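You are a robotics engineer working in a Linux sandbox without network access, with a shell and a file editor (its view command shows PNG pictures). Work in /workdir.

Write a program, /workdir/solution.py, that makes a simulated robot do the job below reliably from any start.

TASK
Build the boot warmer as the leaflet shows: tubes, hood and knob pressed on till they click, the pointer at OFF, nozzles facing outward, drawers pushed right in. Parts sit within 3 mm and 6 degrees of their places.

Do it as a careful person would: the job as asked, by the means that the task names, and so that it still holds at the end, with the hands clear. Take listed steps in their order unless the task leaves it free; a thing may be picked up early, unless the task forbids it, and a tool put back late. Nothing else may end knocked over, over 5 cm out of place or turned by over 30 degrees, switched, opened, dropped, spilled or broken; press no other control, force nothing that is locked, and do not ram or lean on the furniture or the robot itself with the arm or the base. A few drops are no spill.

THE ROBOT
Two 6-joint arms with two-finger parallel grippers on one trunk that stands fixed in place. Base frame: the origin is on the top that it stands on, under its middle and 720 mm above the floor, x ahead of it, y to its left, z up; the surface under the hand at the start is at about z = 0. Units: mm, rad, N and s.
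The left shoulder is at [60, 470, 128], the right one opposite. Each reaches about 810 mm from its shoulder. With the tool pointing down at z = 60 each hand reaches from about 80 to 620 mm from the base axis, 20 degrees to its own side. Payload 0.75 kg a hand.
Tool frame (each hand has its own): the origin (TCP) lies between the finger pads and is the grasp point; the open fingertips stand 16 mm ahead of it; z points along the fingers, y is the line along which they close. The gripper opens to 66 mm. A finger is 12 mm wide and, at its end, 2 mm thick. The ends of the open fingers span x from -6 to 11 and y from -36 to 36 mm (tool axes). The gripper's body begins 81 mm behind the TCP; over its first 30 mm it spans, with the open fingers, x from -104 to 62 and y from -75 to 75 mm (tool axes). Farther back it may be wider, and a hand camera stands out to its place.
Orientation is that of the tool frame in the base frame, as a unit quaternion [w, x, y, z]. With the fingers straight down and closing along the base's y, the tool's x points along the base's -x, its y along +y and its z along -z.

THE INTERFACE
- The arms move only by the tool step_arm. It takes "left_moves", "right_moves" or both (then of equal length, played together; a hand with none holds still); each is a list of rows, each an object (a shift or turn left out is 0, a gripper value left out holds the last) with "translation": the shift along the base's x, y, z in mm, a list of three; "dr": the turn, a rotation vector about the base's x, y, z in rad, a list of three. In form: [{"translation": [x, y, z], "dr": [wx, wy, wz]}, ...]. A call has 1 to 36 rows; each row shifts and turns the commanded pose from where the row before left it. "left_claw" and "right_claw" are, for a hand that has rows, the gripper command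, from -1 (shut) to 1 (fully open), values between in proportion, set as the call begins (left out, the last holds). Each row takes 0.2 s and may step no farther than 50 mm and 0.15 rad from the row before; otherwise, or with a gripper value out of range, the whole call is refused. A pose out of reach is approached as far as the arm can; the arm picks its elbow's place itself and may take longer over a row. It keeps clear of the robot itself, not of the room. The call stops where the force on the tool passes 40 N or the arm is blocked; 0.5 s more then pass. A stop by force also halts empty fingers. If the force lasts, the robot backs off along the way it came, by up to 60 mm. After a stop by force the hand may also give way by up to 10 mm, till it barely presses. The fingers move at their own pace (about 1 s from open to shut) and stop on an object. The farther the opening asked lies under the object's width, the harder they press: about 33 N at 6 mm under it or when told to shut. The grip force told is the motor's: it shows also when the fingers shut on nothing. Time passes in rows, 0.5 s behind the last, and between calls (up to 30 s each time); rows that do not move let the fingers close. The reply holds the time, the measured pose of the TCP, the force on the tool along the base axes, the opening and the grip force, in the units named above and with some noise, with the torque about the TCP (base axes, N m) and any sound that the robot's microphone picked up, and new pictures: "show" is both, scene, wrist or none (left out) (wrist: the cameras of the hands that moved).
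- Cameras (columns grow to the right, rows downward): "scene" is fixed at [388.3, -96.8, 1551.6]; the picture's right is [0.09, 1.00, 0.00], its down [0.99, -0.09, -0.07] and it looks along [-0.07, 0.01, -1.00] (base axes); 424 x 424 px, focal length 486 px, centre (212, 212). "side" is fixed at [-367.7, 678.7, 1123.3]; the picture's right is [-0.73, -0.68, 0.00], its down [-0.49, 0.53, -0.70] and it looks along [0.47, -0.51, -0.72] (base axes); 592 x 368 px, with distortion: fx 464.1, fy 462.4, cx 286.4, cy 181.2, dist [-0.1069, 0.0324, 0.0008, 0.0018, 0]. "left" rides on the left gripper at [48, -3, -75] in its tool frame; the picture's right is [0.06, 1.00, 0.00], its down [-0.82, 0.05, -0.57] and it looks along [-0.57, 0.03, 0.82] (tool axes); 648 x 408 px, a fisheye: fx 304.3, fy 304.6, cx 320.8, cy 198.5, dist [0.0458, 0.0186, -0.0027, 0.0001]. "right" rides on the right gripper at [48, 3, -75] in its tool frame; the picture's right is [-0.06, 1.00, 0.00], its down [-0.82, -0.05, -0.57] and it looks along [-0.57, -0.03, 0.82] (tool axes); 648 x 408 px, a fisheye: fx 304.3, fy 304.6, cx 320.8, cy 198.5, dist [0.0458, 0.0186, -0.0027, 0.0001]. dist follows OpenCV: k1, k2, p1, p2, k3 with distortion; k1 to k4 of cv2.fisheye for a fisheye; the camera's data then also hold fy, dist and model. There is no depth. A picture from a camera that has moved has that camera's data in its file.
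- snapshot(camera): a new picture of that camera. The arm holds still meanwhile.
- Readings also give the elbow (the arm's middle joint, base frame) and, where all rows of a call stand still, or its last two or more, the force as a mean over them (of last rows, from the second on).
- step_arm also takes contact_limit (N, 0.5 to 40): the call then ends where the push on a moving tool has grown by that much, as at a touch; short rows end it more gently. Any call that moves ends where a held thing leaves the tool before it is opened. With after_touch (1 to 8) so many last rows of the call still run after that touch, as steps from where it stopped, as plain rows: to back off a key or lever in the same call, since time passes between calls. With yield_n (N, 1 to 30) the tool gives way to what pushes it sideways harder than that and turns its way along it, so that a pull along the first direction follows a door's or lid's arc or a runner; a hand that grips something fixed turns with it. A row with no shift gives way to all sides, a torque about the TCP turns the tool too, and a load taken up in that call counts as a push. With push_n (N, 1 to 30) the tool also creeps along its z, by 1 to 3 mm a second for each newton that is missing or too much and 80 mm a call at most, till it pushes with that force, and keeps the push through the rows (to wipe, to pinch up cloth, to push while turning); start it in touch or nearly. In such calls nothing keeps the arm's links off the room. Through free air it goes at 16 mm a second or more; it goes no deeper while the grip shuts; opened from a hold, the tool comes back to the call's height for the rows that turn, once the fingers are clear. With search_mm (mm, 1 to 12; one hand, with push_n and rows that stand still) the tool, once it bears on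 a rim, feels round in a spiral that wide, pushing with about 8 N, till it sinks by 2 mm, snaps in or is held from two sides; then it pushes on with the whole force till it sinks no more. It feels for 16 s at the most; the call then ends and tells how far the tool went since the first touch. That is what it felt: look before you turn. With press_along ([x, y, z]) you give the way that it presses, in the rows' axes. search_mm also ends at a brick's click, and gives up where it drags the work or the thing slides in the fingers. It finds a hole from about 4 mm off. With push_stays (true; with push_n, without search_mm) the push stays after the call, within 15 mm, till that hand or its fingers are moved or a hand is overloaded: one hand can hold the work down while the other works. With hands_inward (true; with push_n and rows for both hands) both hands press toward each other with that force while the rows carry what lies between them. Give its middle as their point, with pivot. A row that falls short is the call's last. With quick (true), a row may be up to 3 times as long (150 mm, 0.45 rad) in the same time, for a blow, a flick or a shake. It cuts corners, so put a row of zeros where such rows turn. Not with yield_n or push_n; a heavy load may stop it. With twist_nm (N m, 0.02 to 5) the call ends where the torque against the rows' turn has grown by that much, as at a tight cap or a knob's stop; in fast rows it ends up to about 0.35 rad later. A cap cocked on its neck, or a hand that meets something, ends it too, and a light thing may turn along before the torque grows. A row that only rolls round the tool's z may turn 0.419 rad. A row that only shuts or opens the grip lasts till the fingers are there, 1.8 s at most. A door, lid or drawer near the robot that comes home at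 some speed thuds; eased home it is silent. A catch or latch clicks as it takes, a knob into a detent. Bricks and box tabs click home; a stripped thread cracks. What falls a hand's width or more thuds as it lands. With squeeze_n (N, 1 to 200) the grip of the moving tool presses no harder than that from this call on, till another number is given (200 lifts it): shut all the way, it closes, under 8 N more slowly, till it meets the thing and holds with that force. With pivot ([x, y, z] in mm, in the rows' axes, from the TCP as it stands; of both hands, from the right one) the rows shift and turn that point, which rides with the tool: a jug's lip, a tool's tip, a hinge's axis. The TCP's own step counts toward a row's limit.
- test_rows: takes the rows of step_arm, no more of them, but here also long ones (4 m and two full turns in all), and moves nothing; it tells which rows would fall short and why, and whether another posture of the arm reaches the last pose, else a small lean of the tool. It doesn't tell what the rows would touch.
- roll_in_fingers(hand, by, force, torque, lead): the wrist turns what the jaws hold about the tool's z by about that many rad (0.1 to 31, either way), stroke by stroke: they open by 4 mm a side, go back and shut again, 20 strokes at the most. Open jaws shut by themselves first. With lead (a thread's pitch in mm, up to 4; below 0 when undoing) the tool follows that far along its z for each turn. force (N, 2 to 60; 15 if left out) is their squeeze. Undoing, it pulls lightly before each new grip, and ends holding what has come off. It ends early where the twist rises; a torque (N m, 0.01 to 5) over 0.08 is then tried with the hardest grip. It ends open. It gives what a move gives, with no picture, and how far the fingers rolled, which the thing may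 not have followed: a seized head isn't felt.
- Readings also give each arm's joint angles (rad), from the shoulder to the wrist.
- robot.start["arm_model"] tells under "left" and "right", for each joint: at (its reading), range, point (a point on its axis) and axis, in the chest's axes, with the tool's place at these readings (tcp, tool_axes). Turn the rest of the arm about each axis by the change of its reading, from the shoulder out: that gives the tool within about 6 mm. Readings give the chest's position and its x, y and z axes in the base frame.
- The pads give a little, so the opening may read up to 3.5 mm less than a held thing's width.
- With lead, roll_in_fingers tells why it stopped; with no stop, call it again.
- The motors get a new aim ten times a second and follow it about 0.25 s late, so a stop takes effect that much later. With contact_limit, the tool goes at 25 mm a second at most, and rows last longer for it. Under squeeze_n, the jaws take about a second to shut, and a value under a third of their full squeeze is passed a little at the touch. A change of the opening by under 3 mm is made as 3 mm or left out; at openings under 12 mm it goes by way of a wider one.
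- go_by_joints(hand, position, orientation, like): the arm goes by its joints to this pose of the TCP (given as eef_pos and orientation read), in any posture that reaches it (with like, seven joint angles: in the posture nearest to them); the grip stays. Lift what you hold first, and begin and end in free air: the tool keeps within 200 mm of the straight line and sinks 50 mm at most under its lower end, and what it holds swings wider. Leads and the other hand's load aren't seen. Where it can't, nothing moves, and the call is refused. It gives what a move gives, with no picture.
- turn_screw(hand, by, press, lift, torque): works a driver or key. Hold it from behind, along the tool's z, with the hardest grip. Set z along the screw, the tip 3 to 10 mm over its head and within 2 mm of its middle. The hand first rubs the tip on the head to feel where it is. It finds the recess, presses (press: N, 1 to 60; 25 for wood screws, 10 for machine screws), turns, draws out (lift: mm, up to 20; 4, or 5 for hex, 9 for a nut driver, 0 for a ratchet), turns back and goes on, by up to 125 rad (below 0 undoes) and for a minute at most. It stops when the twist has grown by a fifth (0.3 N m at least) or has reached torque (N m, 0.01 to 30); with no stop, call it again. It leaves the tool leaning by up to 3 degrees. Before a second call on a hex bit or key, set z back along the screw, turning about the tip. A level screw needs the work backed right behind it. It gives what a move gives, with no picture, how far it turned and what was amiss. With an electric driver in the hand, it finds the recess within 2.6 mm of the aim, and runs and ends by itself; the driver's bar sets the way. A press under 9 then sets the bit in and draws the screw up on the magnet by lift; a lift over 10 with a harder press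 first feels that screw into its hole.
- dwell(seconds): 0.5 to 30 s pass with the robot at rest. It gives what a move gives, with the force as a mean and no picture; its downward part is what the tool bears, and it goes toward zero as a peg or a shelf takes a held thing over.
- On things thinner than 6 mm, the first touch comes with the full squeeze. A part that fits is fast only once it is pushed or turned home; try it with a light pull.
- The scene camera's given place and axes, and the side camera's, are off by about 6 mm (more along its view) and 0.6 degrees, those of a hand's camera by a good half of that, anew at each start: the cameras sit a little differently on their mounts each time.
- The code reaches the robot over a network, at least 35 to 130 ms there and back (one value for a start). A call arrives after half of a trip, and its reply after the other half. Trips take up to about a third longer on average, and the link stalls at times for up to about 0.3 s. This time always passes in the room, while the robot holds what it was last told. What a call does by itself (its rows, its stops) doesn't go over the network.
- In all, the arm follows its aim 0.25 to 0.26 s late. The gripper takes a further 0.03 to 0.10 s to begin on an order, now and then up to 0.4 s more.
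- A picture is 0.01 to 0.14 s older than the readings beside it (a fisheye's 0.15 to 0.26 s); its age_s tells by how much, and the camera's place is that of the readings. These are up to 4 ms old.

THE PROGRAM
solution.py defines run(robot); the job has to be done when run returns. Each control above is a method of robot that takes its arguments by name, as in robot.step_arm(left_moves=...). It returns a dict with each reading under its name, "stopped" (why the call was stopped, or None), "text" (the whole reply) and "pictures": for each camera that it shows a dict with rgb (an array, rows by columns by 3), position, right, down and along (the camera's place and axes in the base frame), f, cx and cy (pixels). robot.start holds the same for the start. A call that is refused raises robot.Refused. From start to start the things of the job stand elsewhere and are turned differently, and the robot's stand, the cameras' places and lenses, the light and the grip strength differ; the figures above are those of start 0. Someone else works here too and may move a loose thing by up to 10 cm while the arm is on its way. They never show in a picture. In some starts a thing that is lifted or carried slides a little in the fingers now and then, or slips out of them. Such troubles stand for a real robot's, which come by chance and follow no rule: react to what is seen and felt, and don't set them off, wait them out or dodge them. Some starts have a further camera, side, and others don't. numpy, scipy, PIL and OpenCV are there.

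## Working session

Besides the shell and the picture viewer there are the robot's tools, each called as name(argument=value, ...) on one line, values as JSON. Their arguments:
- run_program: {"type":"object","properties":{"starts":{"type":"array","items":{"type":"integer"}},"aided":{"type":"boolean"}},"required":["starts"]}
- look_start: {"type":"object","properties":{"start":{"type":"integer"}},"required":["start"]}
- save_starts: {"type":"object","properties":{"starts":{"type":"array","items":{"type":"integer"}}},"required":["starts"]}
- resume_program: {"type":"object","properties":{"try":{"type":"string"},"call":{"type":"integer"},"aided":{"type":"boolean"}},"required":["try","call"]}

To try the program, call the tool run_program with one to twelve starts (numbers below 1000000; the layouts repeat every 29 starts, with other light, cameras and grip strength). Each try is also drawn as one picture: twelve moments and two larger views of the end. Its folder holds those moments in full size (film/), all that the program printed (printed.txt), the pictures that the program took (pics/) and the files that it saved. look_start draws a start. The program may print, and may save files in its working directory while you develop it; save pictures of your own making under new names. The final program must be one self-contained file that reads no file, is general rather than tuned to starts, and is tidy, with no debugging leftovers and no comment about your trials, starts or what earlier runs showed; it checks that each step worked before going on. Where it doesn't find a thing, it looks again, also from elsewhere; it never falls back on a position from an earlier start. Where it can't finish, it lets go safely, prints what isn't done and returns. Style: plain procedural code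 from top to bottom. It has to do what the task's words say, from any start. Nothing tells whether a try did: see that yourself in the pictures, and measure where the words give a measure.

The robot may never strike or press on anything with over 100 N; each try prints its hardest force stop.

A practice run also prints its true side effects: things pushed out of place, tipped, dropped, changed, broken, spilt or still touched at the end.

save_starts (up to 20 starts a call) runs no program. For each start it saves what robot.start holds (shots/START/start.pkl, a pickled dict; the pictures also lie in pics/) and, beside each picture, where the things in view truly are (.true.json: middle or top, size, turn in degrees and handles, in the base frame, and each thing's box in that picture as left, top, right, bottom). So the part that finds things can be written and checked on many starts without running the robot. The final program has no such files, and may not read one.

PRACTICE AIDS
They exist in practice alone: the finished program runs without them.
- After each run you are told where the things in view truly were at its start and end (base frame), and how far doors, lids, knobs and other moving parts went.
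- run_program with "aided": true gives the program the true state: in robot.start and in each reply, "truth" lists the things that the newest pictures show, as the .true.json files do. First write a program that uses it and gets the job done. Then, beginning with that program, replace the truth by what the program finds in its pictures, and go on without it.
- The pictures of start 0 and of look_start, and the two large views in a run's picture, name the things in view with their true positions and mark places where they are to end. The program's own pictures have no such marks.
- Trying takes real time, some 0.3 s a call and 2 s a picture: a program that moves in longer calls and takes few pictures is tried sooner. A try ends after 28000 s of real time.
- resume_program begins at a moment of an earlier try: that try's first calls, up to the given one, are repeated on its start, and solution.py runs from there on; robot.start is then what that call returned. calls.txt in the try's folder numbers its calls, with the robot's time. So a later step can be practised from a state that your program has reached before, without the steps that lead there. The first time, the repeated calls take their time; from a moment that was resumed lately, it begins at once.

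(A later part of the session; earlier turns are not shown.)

```bash
cd /workdir && wc -l src/*.py dev/*.py solution.py && cat dev/build.sh && cat dev/ed.py && cat src/80_handle.py
```

```text
   138 src/10_geom.py
    90 src/20_mesh.py
   183 src/30_vision.py
    39 src/35_hand.py
   196 src/40_things.py
   281 src/50_motion.py
   179 src/60_calibrate.py
   329 src/65_find.py
   219 src/70_plan.py
   347 src/80_handle.py
    90 src/90_main.py
    68 dev/ba1.py
    26 dev/ba2.py
    32 dev/ba3.py
    18 dev/cal24.py
    22 dev/data.py
    46 dev/dims.py
    31 dev/e1.py
    33 dev/e2.py
    49 dev/e3.py
    42 dev/e4.py
    97 dev/e5.py
    17 dev/e6.py
    11 dev/e7.py
    26 dev/e9.py
     7 dev/ed.py
    38 dev/fitdims.py
    44 dev/fitfix.py
    26 dev/fitparts.py
    59 dev/kin.py
    28 dev/km1.py
    16 dev/km2.py
    19 dev/lib.py
    63 dev/logged.py
    21 dev/maps.py
    25 dev/run.py
    27 dev/vis0.py
    40 dev/x_hood.py
  2154 solution.py
  5176 total
cd /workdir; cat src/*.py dev/logged.py "$@" > solution.py; python3 -m py_compile solution.py
def sub(f,a,b,n=1):
    f='/workdir/src/'+[g for g in __import__('os').listdir('/workdir/src') if g.startswith(f)][0]
    s=open(f).read(); assert s.count(a)>=1,(f,a); assert n==0 or s.count(a)==1,('many',f,a); open(f,'w').write(s.replace(a,b))
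def redo(f,name,new):
    f='/workdir/src/'+[g for g in __import__('os').listdir('/workdir/src') if g.startswith(f)][0]
    s=open(f).read(); i=s.index('\ndef '+name+'(')+1; j=s.find('\n\n\n',i); j=len(s)-1 if j<0 else j
    open(f,'w').write(s[:i]+new.strip('\n')+s[j:] if new.strip() else s[:i].rstrip('\n')+s[j:])


# ---------------------------------------------------------------- handling the parts

SLIPS = [pose([x, 0, z], turn * Y) for x, z, turn in grid(np.arange(-8, 9, 4), np.arange(-15, 11, 5), np.arange(-2, 3) * 0.22)]
PECKS = sorted(grid(*[1.5 * np.arange(-2, 3)] * 2), key=lambda offset: norm(offset * [1, 1.1]))[:21]


def is_holding(arm):
    return arm.held is not None and arm.opening > 0.6 * arm.held.width


def held_pose(arm):
    return tool_pose(arm) @ arm.held.in_hand


def sight_held(work, arm, view):
    """Measures how the held part lies in the fingers; if it fits worse than before, tries the ways it may have slipped."""
    def apart(a, b):
        return norm(apply(a, part.kind.hull) - apply(b, part.kind.hull)).mean()

    def from_pose(start, reaches, spacing=3):
        found = fit(part.kind.model, start, [view], [0.02, 0.04, 0.02, 1, 0.6, 1], reaches, pinch, spacing=spacing)
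        found.gain -= 0.005 * (found.length + 200) * apart(found.T, T)
        return found

    def refined(slipped):
        starts = []
        for tried in sorted((from_pose(start, (16, 10, 5), 9) for start in slipped), key=lambda tried: -tried.gain):
            if len(starts) < 8 and all(apart(tried.T, start) > 1.2 for start in starts):
                starts.append(tried.T)
        return [from_pose(start, fine) for start in starts]

    if not is_holding(arm):
        raise Trouble("it has slipped out")
    part, pinch, fine = arm.held, view.tool @ pose(PINCH), (5, 3.5, 2.5, 2)
    T = view.tool @ part.in_hand
    found = likeliest([from_pose(T, fine), from_pose(T, (14, 9, *fine))], 0.02)
    if not 0 < 0.9 * part.met_in_hand < found.met or norm(found.moved * [30, 30, 30, 1, 1, 1]) > 1.5:
        centred = pose(-PINCH - Y * apply(part.in_hand, part.pinched)[1]) @ part.in_hand
        found = likeliest([found, *refined(pinch @ slip @ centred for slip in SLIPS)], 0.03)
        if found.met < 0.55:
            tilt = 0.1 if part.kind is NOZZLE else 0.03
            jolts = work.dice.normal(0, [tilt, 0.08, tilt, 2, 1, 2], (40, 6))
            found = likeliest([found, *refined(pinch @ twist(jolt) @ invert(pinch) @ found.T for jolt in jolts)], 0.03)
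    note("   held", "%.2f" % found.met, int(found.gain), six(pose(-PINCH) @ invert(view.tool) @ found.T @ invert(part.in_hand) @ pose(PINCH)), "open", arm.opening, off(part.kind, found.T))  #D
    keep(view, part.kind, found.T)  #D
    if found.met > max(0.25, 0.65 * part.met_in_hand):
        part.in_hand, part.met_in_hand = invert(view.tool) @ found.T, found.met
    part.T = view.tool @ part.in_hand


def sight_support(work, views, place):
    """Measures the base or the board where a berth lies on it; returns the berth's pose as these views see it."""
    on_base = place.seat or place.T[2, 3] > BASE_TOP - 10
    if not (on_base or place.holder):
        return place.T
    local = invert(work.base if on_base else work.board) @ place.T
    seen = (sight_base if on_base else sight_board)(work, views, place.T[:3, 3])
    if seen is None:
        raise Trouble("its place is not where it was")
    place.T = (work.base if on_base else work.board) @ local
    return seen @ local


def is_between_pads(part):
    """Whether both pads reach well over the faces that they are to pinch."""
    x, y, z = apply(part.in_hand, part.kind.points).T
    covered = (np.abs(x - PINCH[0]) < 4) & (z < 4)
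    return all((covered & (np.abs(y - side * part.width / 2) < 3)).any() for side in (1, -1))


def take(work, leg):
    """Grips a part; returns False, with the hand still open, if it lies elsewhere than the plan had it."""
    arm, part, views = leg.arm, leg.part, []
    park(work, work.arms[OTHER[arm.hand]])
    tool, part.T = leg.start.tool, part.T @ leg.start.turn
    for back in (60, 30):
        if views:
            glide(work, arm, tool @ pose(-45 * Z))
            reply = glide(work, arm, tool @ pose(-back * Z), picture=True)
        else:
            reply = travel(work, arm, solve(arm, tool @ pose(-back * Z)), leg.start.opening, picture=True)
        views.append(look(arm, reply))
        found = measure_again(work, part, views)
        if len(views) > 1:
            alone = measure_again(work, part, views[1:])
            found = alone if alone.met > found.met + 0.12 else found
        note("   seen %.2f" % found.met, six(pose(-apply(part.T, part.kind.middle)) @ found.T @ invert(part.T) @ pose(apply(part.T, part.kind.middle))), off(part.kind, found.T))  #D
        keep(views[-1], part.kind, found.T)  #D
        tool = found.T @ part.holds.grips[leg.grip]
        change = untwist(invert(leg.start.tool) @ tool)
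        elsewhere = norm(change[3:]) > 7 or norm(change[:3]) > 0.2
        if found.met < (CLEAR_FIT if elsewhere else 0.3):
            raise Trouble("it is not where it was")
        part.T = found.T
        if elsewhere:
            return False
    settle(work, arm, tool @ pose(-12 * Z), PINCH, (1.5, 1.5, 2), 3)
    settle(work, arm, tool, PINCH, (1.2, 1.2, 1.2), 4)
    part.in_hand, part.met_in_hand = invert(tool_pose(arm)) @ part.T, 0
    part.width, part.pinched = part.holds.widths[leg.grip], apply(part.holds.grips[leg.grip], PINCH)
    if norm(tool_pose(arm)[:3, 3] - tool[:3, 3]) > 4 and not is_between_pads(part):
        raise Trouble("the fingers do not get round it")
    note("   at", six(invert(tool) @ tool_pose(arm)), arm.force)  #D
    step(work, arm, [{}] * 7, 0)
    note("   shut", arm.opening, part.width, arm.force)  #D
    if abs(arm.opening + 1 - part.width) > 4.5:
        raise Trouble("the grip is wrong")
    arm.held = part
    return True


def lift(work, arm):
    """Raises the held part, at first in short steps that end if it sticks."""
    tool = tool_pose(arm)
    for height in (6, 12, 20):
        glide(work, arm, pose(height * Z) @ tool, 0.2)
        if arm.force[2] < -16:
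            raise Trouble("it is stuck")
    sight_held(work, arm, look(arm, glide(work, arm, pose(LIFT) @ tool, picture=True)))


def distance_to(arm, T, outward):
    """How far the held part still has to go to the pose T."""
    point = apply(invert(arm.held.in_hand), PINCH)
    return (apply(tool_pose(arm), PINCH) - apply(T, point)) @ outward


def feed(work, arm, T, outward):
    """Moves the held part on toward the pose T, and a little beyond, in short steps until it bears on something."""
    aim, free, upright = distance_to(arm, T, outward), min(arm.force @ outward, 2), outward[2] > 0.5
    while aim > -9:
        aim -= 3 if not upright and (aim < 9 or aim > 60) else 5
        glide(work, arm, pose(aim * outward) @ T @ invert(arm.held.in_hand), 0.2, touching=True)
        lag = distance_to(arm, T, outward) - aim
        note("      feed %.1f lag %.1f" % (aim, lag), (held_pose(arm) - T)[:3, 3], arm.force)  #D
        if lag > (11 if upright else 7) or (arm.force @ outward - free > 6 and lag > 1):
            break


def feel_way_in(work, arm, T, tip):
    """Rubs the held part round on the rim that it bears on; if it sinks in, rights it and moves it on."""
    before = apply(held_pose(arm), tip)
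    with suppress(Trouble):
        step(work, arm, [{}], push_n=9, search_mm=3.5, press_along=[0, 0, -1])
    after = apply(held_pose(arm), tip)
    ease(work, arm)
    note("      felt", after - before, (held_pose(arm) - T)[:3, 3], six(held_pose(arm) @ invert(T))[:3])  #D
    if after[2] < before[2] - 1:
        T = pose((apply(held_pose(arm), tip) - apply(T, tip)) * [1, 1, 0]) @ T
        glide(work, arm, pose(distance_to(arm, T, Z) * Z) @ T @ invert(arm.held.in_hand), 0.1, touching=True)
        feed(work, arm, T, Z)


def push_home(work, arm, T, place, tip):
    """Pushes the held part into a berth from its mouth; returns whether it has got there."""
    def is_home(within):
        return place.seat.fast if clicks else distance_to(arm, T, outward) < within

    outward, clicks = unit(place.out), place.seat and place.seat.clicks
    upright, entered = outward[2] > 0.5, HOOD_ENTERED if arm.held.kind is HOOD else norm(place.out) - 4
    feed(work, arm, T, outward)
    if not (place.seat or place.holder):
        ease(work, arm)
        return True
    if upright and not is_home(0) and distance_to(arm, T, outward) > entered:
        feel_way_in(work, arm, T, tip)
    for force in (12, 18, 24, 29, 33) if clicks else (12, 14, 16) if upright else (7, 8, 8):
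        left = distance_to(arm, T, outward)
        if is_home(1.5) or left < -6 or (force > 12 and left > entered + 1):
            break
        give(work, arm, arm.force - force * outward)
        note("      press", force, (held_pose(arm) - T)[:3, 3], arm.force, six(held_pose(arm) @ invert(T))[:3])  #D
        if not is_home(0) and 4 < distance_to(arm, T, outward) < left - 1.5:
            feed(work, arm, T, outward)
    ease(work, arm)
    note("      eased", (held_pose(arm) - T)[:3, 3], arm.force, (10 * arm.torque).round())  #D
    return is_home(4.5)


def draw_back(work, arm, T, place):
    """Takes the held part out of a berth that it has entered; returns False if it sits fast."""
    outward = unit(place.out)
    for aim in np.arange(distance_to(arm, T, outward) + 5, norm(place.out) + 6, 5):
        glide(work, arm, pose(aim * outward) @ T @ invert(arm.held.in_hand), 0.2, touching=True)
        if arm.force @ outward < -10 - 6 * outward[2]:
            feed(work, arm, T, outward)
            ease(work, arm)
            return False
    return True


def lowest_point(kind, T, outward):
    heights = apply(T, kind.hull) @ outward
    return kind.hull[heights < heights.min() + 1.5].mean(0)


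def check_room(work, arm, T, place):
    """Makes sure that the hand can still bring the part to the pose T as it now holds it."""
    qs = solve(arm, np.array([T, pose(place.out) @ T]) @ invert(arm.held.in_hand))
    fixed, loose, _ = gaps(work, arm, qs, arm.opening, part_cloud(work, [arm.held]))
    if not within_limits(qs) or min(fixed.min(), loose.min()) < -3:
        raise Trouble("it has slipped too far in the fingers")


def put(work, arm, place, turn):
    """Brings the held part to a berth; where it strikes the rim, it tries again a little to one side."""
    part, outward, views = arm.held, unit(place.out), []
    across, tip = frame(np.zeros(3), outward, X)[:3, :2], lowest_point(part.kind, place.T @ turn, outward)
    upright = outward[2] > 0.5
    reply = travel(work, arm, solve(arm, pose(place.way + 55 * Z * (not upright)) @ place.T @ turn @ invert(part.in_hand)), picture=True)
    for attempt, offset in enumerate([np.zeros(2), *PECKS[:5 if upright else None]]):
        views.append(look(arm, reply))
        sight_held(work, arm, views[-1])
        T = pose(across @ offset / (1 + upright)) @ sight_support(work, views[:1] + views[1:][-1:], place) @ turn
        check_room(work, arm, T, place)
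        mouth = pose(place.out + 5 * outward) @ T @ invert(part.in_hand)
        if attempt:
            settle(work, arm, mouth, apply(part.in_hand, tip), 0.5 + 1.5 * np.abs(outward))
            note("   mouth", offset, apply(held_pose(arm), tip) - apply(T, tip), arm.force)  #D
            if push_home(work, arm, T, place, tip) or not draw_back(work, arm, T, place):
                return
        elif not upright:
            glide(work, arm, pose(17 * outward) @ mouth)
        reply = glide(work, arm, pose(4 * outward) @ mouth, picture=True)
    raise Trouble("it does not go in")


def straighten(work, arm, place, turn):
    """Turns and pushes the held part, which sits badly on its seat, into place."""
    part, outward = arm.held, unit(place.out)
    view = look(arm, glide(work, arm, tool_pose(arm), picture=True))
    sight_held(work, arm, view)
    T = sight_support(work, [view], place) @ turn
    for _ in range(3):
        glide(work, arm, pose(distance_to(arm, T, outward) * outward) @ T @ invert(part.in_hand), 0.2)
    push_home(work, arm, T, place, lowest_point(part.kind, T, outward))


def let_go(work, arm, opening):
    """Opens the fingers and draws them back; returns the pictures taken on the way."""
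    if is_holding(arm):
        arm.held.T = held_pose(arm)
    arm.held, tool = None, tool_pose(arm)
    step(work, arm, [{}] * 5, opening)
    glide(work, arm, tool @ pose(-12 * Z), 0.2)
    return [look(arm, glide(work, arm, tool @ pose(-back * Z), picture=True)) for back in (30, 60)]


def check_seat(work, seat, views):
    """Notes how far the part on a seat is off, in shares of what is allowed; returns False if it is not seen there."""
    part, base = seat.part, sight_base(work, views, apply(work.base, seat.T[:3, 3]))
    found = measure_again(work, part, views)
    off_seat = untwist(invert((work.base if base is None else base) @ seat.T) @ found.T)
    note("   placed", part.kind.name, "%.2f" % found.met, off_seat * [57.3, 57.3, 57.3, 1, 1, 1], off(part.kind, found.T))  #D
    keep(views[-1], part.kind, found.T)  #D
    if base is None or found.met < 0.4 or norm(off_seat[3:]) > 14:
        return False
    part.T = work.base @ invert(base) @ found.T
    out = 0 if seat.clicks else off_seat[3:] @ seat.T[:3, :3].T @ unit(seat.out)
    seat.misfit = max(out / 3, abs(off_seat[2]) / (6 * DEG) * (part.kind in (KNOB, NOZZLE)))
    return True


def inspect(work, seats):
    """Looks at the parts on these seats, each from its own side; one that is not there counts as lost."""
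    for arm in work.arms.values():
        mine = [seat for seat in seats if seat.part and (seat.T[1, 3] >= 0) == (arm.hand == "left")]
        for count in (4, 6):
            if mine:
                spots = np.array([apply(work.base @ seat.T, seat.kind.middle) + seat.out / 2 for seat in mine])
                views = list(tour(work, arm, spots, count, (170, 260)))
                mine = [seat for seat in mine if views and not check_seat(work, seat, views)]
        for seat in [seat for seat in mine if not seat.fast]:
            work.parts.remove(seat.part)
            seat.part = None


def deliver(work, arm, end):
    """Puts the held part at the end of a leg, lets go and checks where it is."""
    part, seat = arm.held, end.place.seat
    (straighten if part.seat else put)(work, arm, end.place, end.turn)
    if seat:
        part.seat, seat.part, seat.misfit = seat, part, 0
    views = let_go(work, arm, end.opening)
    if not seat:
        found = measure_again(work, part, views)
        note("   left %.2f" % found.met, off(part.kind, found.T))  #D
        part.T = found.T
        if found.met < 0.4:
            review(work, around(part.T[:3, 3], 130), 6)
    elif seat.kind not in (HOOD, *TUBES) and (not check_seat(work, seat, views) or seat.misfit > 0.6):
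        inspect(work, [seat])


def carry(work, leg):
    """Carries out one leg of a plan."""
    if take(work, leg):
        if not leg.part.seat:
            lift(work, leg.arm)
        deliver(work, leg.arm, leg.end)


def set_down(work, arm):
    """Puts the held part into a holder or on a flat place; failing that, lowers it where it is."""
    part = arm.held
    for _ in range(3):
        end = way_out(work, arm) if is_holding(arm) else None
        if end:
            try:
                deliver(work, arm, end)
            except Trouble:
                work.failures.append((arm.hand, apply(end.place.T, part.kind.middle), end.tool))
                ease(work, arm)
    if is_holding(arm):
        T = held_pose(arm)
        feed(work, arm, pose(-apply(T, part.kind.hull)[:, 2].min() * Z) @ T, Z)
        ease(work, arm)
        let_go(work, arm, min(part.width + 14, 66))


def recover(work, leg):
    """Gets the hand free after a leg has failed, and looks where the parts now are."""
    arm, part, seat = leg.arm, leg.part, leg.end.place.seat
    end = leg.end if arm.held else leg.start
    if arm.held and seat and seat.fast:
        part.seat, seat.part = seat, part
    work.failures.append((arm.hand, apply(end.place.T, part.kind.middle), end.tool))
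    if not arm.held:
        vary_holds(work, part)
    ease(work, arm)
    place = apply(held_pose(arm) if arm.held else part.T, part.kind.middle)
    if is_holding(arm) and not part.seat and norm(tool_pose(arm)[:3, 3] - leg.start.tool[:3, 3]) > 15:
        set_down(work, arm)
    if arm.held and not is_holding(arm) and not part.seat:
        place = tool_pose(arm)[:3, 3]
        work.parts.remove(part)
    if min(norm((tool_pose(arm) - end.tool)[:3, 3]) for end in (leg.start, leg.end)) < 45:
        let_go(work, arm, end.opening)
    elif arm.held:
        arm.held = None
        step(work, arm, [{}] * 5, 66)
    if part.seat:
        inspect(work, [part.seat])
    elif part.kind in review(work, around(place, 150), 7):
        search_bench(work, [part.kind])
```

```bash
cd /workdir && cat src/90_main.py && cat dev/logged.py
```

```text
# ---------------------------------------------------------------- the job

def is_sound(seat, allowed):
    return seat.misfit <= allowed and seat.fast == seat.clicks


def fill(work, seats):
    """Does one step of the leaflet. A part that sits badly is set right on its seat or, if it sits loosely, put in anew."""
    kind, patience = seats[0].kind, 10 + 5 * len(seats)
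    while patience > 0:
        patience -= 1
        crooked = next((seat for seat in seats if seat.part and not is_sound(seat, 0.7) and seat.mended < 3), None)
        if crooked:
            note("   crooked", kind.name, crooked.misfit, crooked.fast, "MEND")  #D
            crooked.mended += 1
            if kind in (CARTRIDGE, NOZZLE):
                crooked.part.seat, crooked.part, crooked = None, None, None
        free = [seat for seat in seats if not seat.part]
        parts = [part for part in work.parts if part.kind is kind and not part.seat]
        leg = None
        try:
            if crooked:
                leg = regrip(work, crooked)
            elif not free:
                return
            elif parts:
                leg = choose(work, parts, free)
            else:
                patience -= 4
                search_bench(work, [kind])
                continue
            note("== #%d t=%.0f" % (work.robot.n, work.robot.last["time"]), leg.part.kind.name, leg.arm.hand, "cost %.1f" % leg.cost, "grip", leg.grip, "from", apply(leg.part.T, leg.part.kind.middle), "to", "MEND" if crooked else "seat" if leg.end.place.seat else "holder" if leg.end.place.holder else "flat", leg.end.place.T[:3, 3])  #D
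            checkpoint(work)  #D
            carry(work, leg)
        except Trouble as trouble:
            print(f"{(leg.part.kind if leg else kind).name}: {trouble}; trying again")
            note("!! TROUBLE #%d" % work.robot.n, trouble)  #D
            with suppress(Trouble):
                if leg:
                    recover(work, leg)
                elif parts and not crooked:
                    patience -= 3
                    review(work, around(parts[0].T[:3, 3], 150), 7)
                    for part in parts:
                        vary_holds(work, part)
            if any(arm.held for arm in work.arms.values()):
                break
    raise Trouble(f"the {kind.name} could not be fitted")


def wind_up(work):
    """Lets go of what is held, draws the arms back and tells what is not done."""
    for arm in work.arms.values():
        with suppress(Trouble):
            if is_holding(arm):
                set_down(work, arm)
            arm.held = None
            if work.mast is not None:
                park(work, arm)
    for seat in work.seats:
        if not (seat.part and is_sound(seat, 1)):
            print(f"not done: a {seat.kind.name} is {'not quite home' if seat.part else 'not fitted'}")


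def run(robot):
    robot = Logged(robot)  #D
    steps = leaflet_steps()
    work = Record(robot=robot, arms={}, parts=[], seats=[seat for seats in steps for seat in seats], failures=[],
                  board=np.eye(4), base=np.eye(4), mast=None, unseen_height=175, dice=np.random.default_rng(0))
    robot.work = work  #D
    try:
        restore(work) or (set_up(work), take_stock(work))  #D
        #F set_up(work)
        #F take_stock(work)
        for seats in steps:
            fill(work, seats)
        note("== #%d inspect" % work.robot.n)  #D
        checkpoint(work)  #D
        inspect(work, [seat for seat in work.seats if seat.kind in (DRAWER, KNOB, NOZZLE)])
        for seats in steps:
            fill(work, seats)
    except Trouble as trouble:
        print(trouble)
        note("!! GAVE UP", trouble)  #D
    except Exception:  #D
        note("!! CRASH", traceback.format_exc())  #D
    wind_up(work)
    finish(work)  #D


import pickle,time,traceback,os,glob,resource
np.set_printoptions(precision=1,suppress=True,linewidth=200)
STATE={}
def note(*a):
    open('out.txt','a').write(' '.join(map(str,a))+'\n')
def six(T): return untwist(T)*[57.3,57.3,57.3,1,1,1]
def off(kind,T):
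    r=STATE['robot']; ts=r.truth; w=r.work
    B=[t for t in r.truth0 if 'board' in t['name']]
    if not B: return ''
    c=apply(T,kind.middle)+[*B[0]['centre'][:2],0]
    ts=[t for t in ts if kind.name.split()[-1] in t['name'] and kind.name.split()[0] in t['name']]
    if not ts: return 'truth?'
    t=min(ts,key=lambda t:norm(t['centre']-c)); return 'err%s yaw %.0f/%.0f tilt %.0f/%.0f'%(c-t['centre'],np.degrees(np.arctan2(T[1,0],T[0,0])),t['yaw'],np.degrees(np.arccos(np.clip(T[2,2],-1,1))),t['tilt'])
def keep(view,what,T):
    r=STATE['robot']; name=getattr(what,'name',None) or ('board' if what is BOARD else 'base')
    pickle.dump(dict(n=r.n,name=name,T=T,camera=view.camera,tool=view.tool,opening=view.opening,lens=view.lens,jpg=cv2.imencode('.png',np.clip(view.colour*170,0,255).astype(np.uint8))[1] if False else None,
        pic=r.pics,truth=r.truth,base=r.work.base,parts=[(p.kind.name,p.T) for p in r.work.parts]),open('keep.pkl','ab'))
KN={k.name:k for k,n in KINDS}
def checkpoint(work):
    d=dict(n=work.robot.n,time=work.robot.last['time'],arms={h:dict(vars(a),held=None) for h,a in work.arms.items()},parts=[(p.kind.name,p.T,p.met,work.seats.index(p.seat) if p.seat else None) for p in work.parts],
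        rest={k:getattr(work,k) for k in ('board','base','mast','unseen_height','failures')},seats=[(s.fast,s.misfit,s.mended) for s in work.seats],truth0=work.robot.truth0,q=[work.robot.last[h+'_eef_pos'] for h in SIDE])
    pickle.dump(d,open('check.pkl','ab'))
def loads(f):
    f=open(f,'rb')
    while True:
        try: yield pickle.load(f)
        except EOFError: return
def restore(work):
    st=work.robot.start
    if st['time']<1: return False
    best=None
    for f in sorted(glob.glob('/workdir/runs/*/check.pkl')):
        for d in loads(f):
            e=abs(d['time']-st['time'])+np.abs(np.array(d['q'])-[st[h+'_eef_pos'] for h in SIDE]).sum()
            if best is None or e<=best[0]: best=e,d,f
    e,d,f=best; note('restored',f,d['n'],e)
    work.arms={h:Record(**a) for h,a in d['arms'].items()}; vars(work).update(d['rest']); work.robot.truth0=d['truth0']; work.robot.n=d['n']
    for n,T,met,k in d['parts']:
        p=Record(kind=KN[n],holds=KN[n].holds,T=T,met=met,seat=None if k is None else work.seats[k]); work.parts.append(p)
        if p.seat: p.seat.part=p; p.seat.fast=p.seat.clicks
    for s,v in zip(work.seats,d.get('seats',[])): s.fast,s.misfit,s.mended=v
    take_readings(work,st); return True
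def finish(work):
    r=work.robot; note('END #%d t=%.0f cpu=%.0f mem=%.0f'%(r.n,r.last['time'],time.process_time(),resource.getrusage(0).ru_maxrss/1e3),[s.kind.name for s in work.seats if not s.part])
    pickle.dump(r.log,open('log.pkl','wb'))
class Logged:
    def __init__(s,robot):
        s.robot=robot; s.start=robot.start; s.Refused=robot.Refused; s.log=[]; s.n=0; s.last=robot.start; s.pics=0; s.truth=s.truth0=robot.start.get('truth',[]); STATE['robot']=s
    def __getattr__(s,name):
        def f(**k):
            r=getattr(s.robot,name)(**k); s.n+=1; r2=dict(r)
            if 'time' in r: s.last=r
            if r.get('pictures'): s.pics+=1; s.truth=r.get('truth',[])
            if not s.truth0 or not any('board' in t['name'] for t in s.truth0): s.truth0=s.truth
            r2['pictures']={c:dict(p,rgb=None) for c,p in r.get('pictures',{}).items()}
            s.log.append((name,k,r2))
            extra=[l for l in r['text'].split('\n') if not l.startswith(('left','right','time','chest','stop','hardest','taken','scene','side','pictures')) and l.strip()]
            if extra or r['stopped']: note('   #%d'%s.n,r['stopped'],str(extra)[:200])
            return r
        return f
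```

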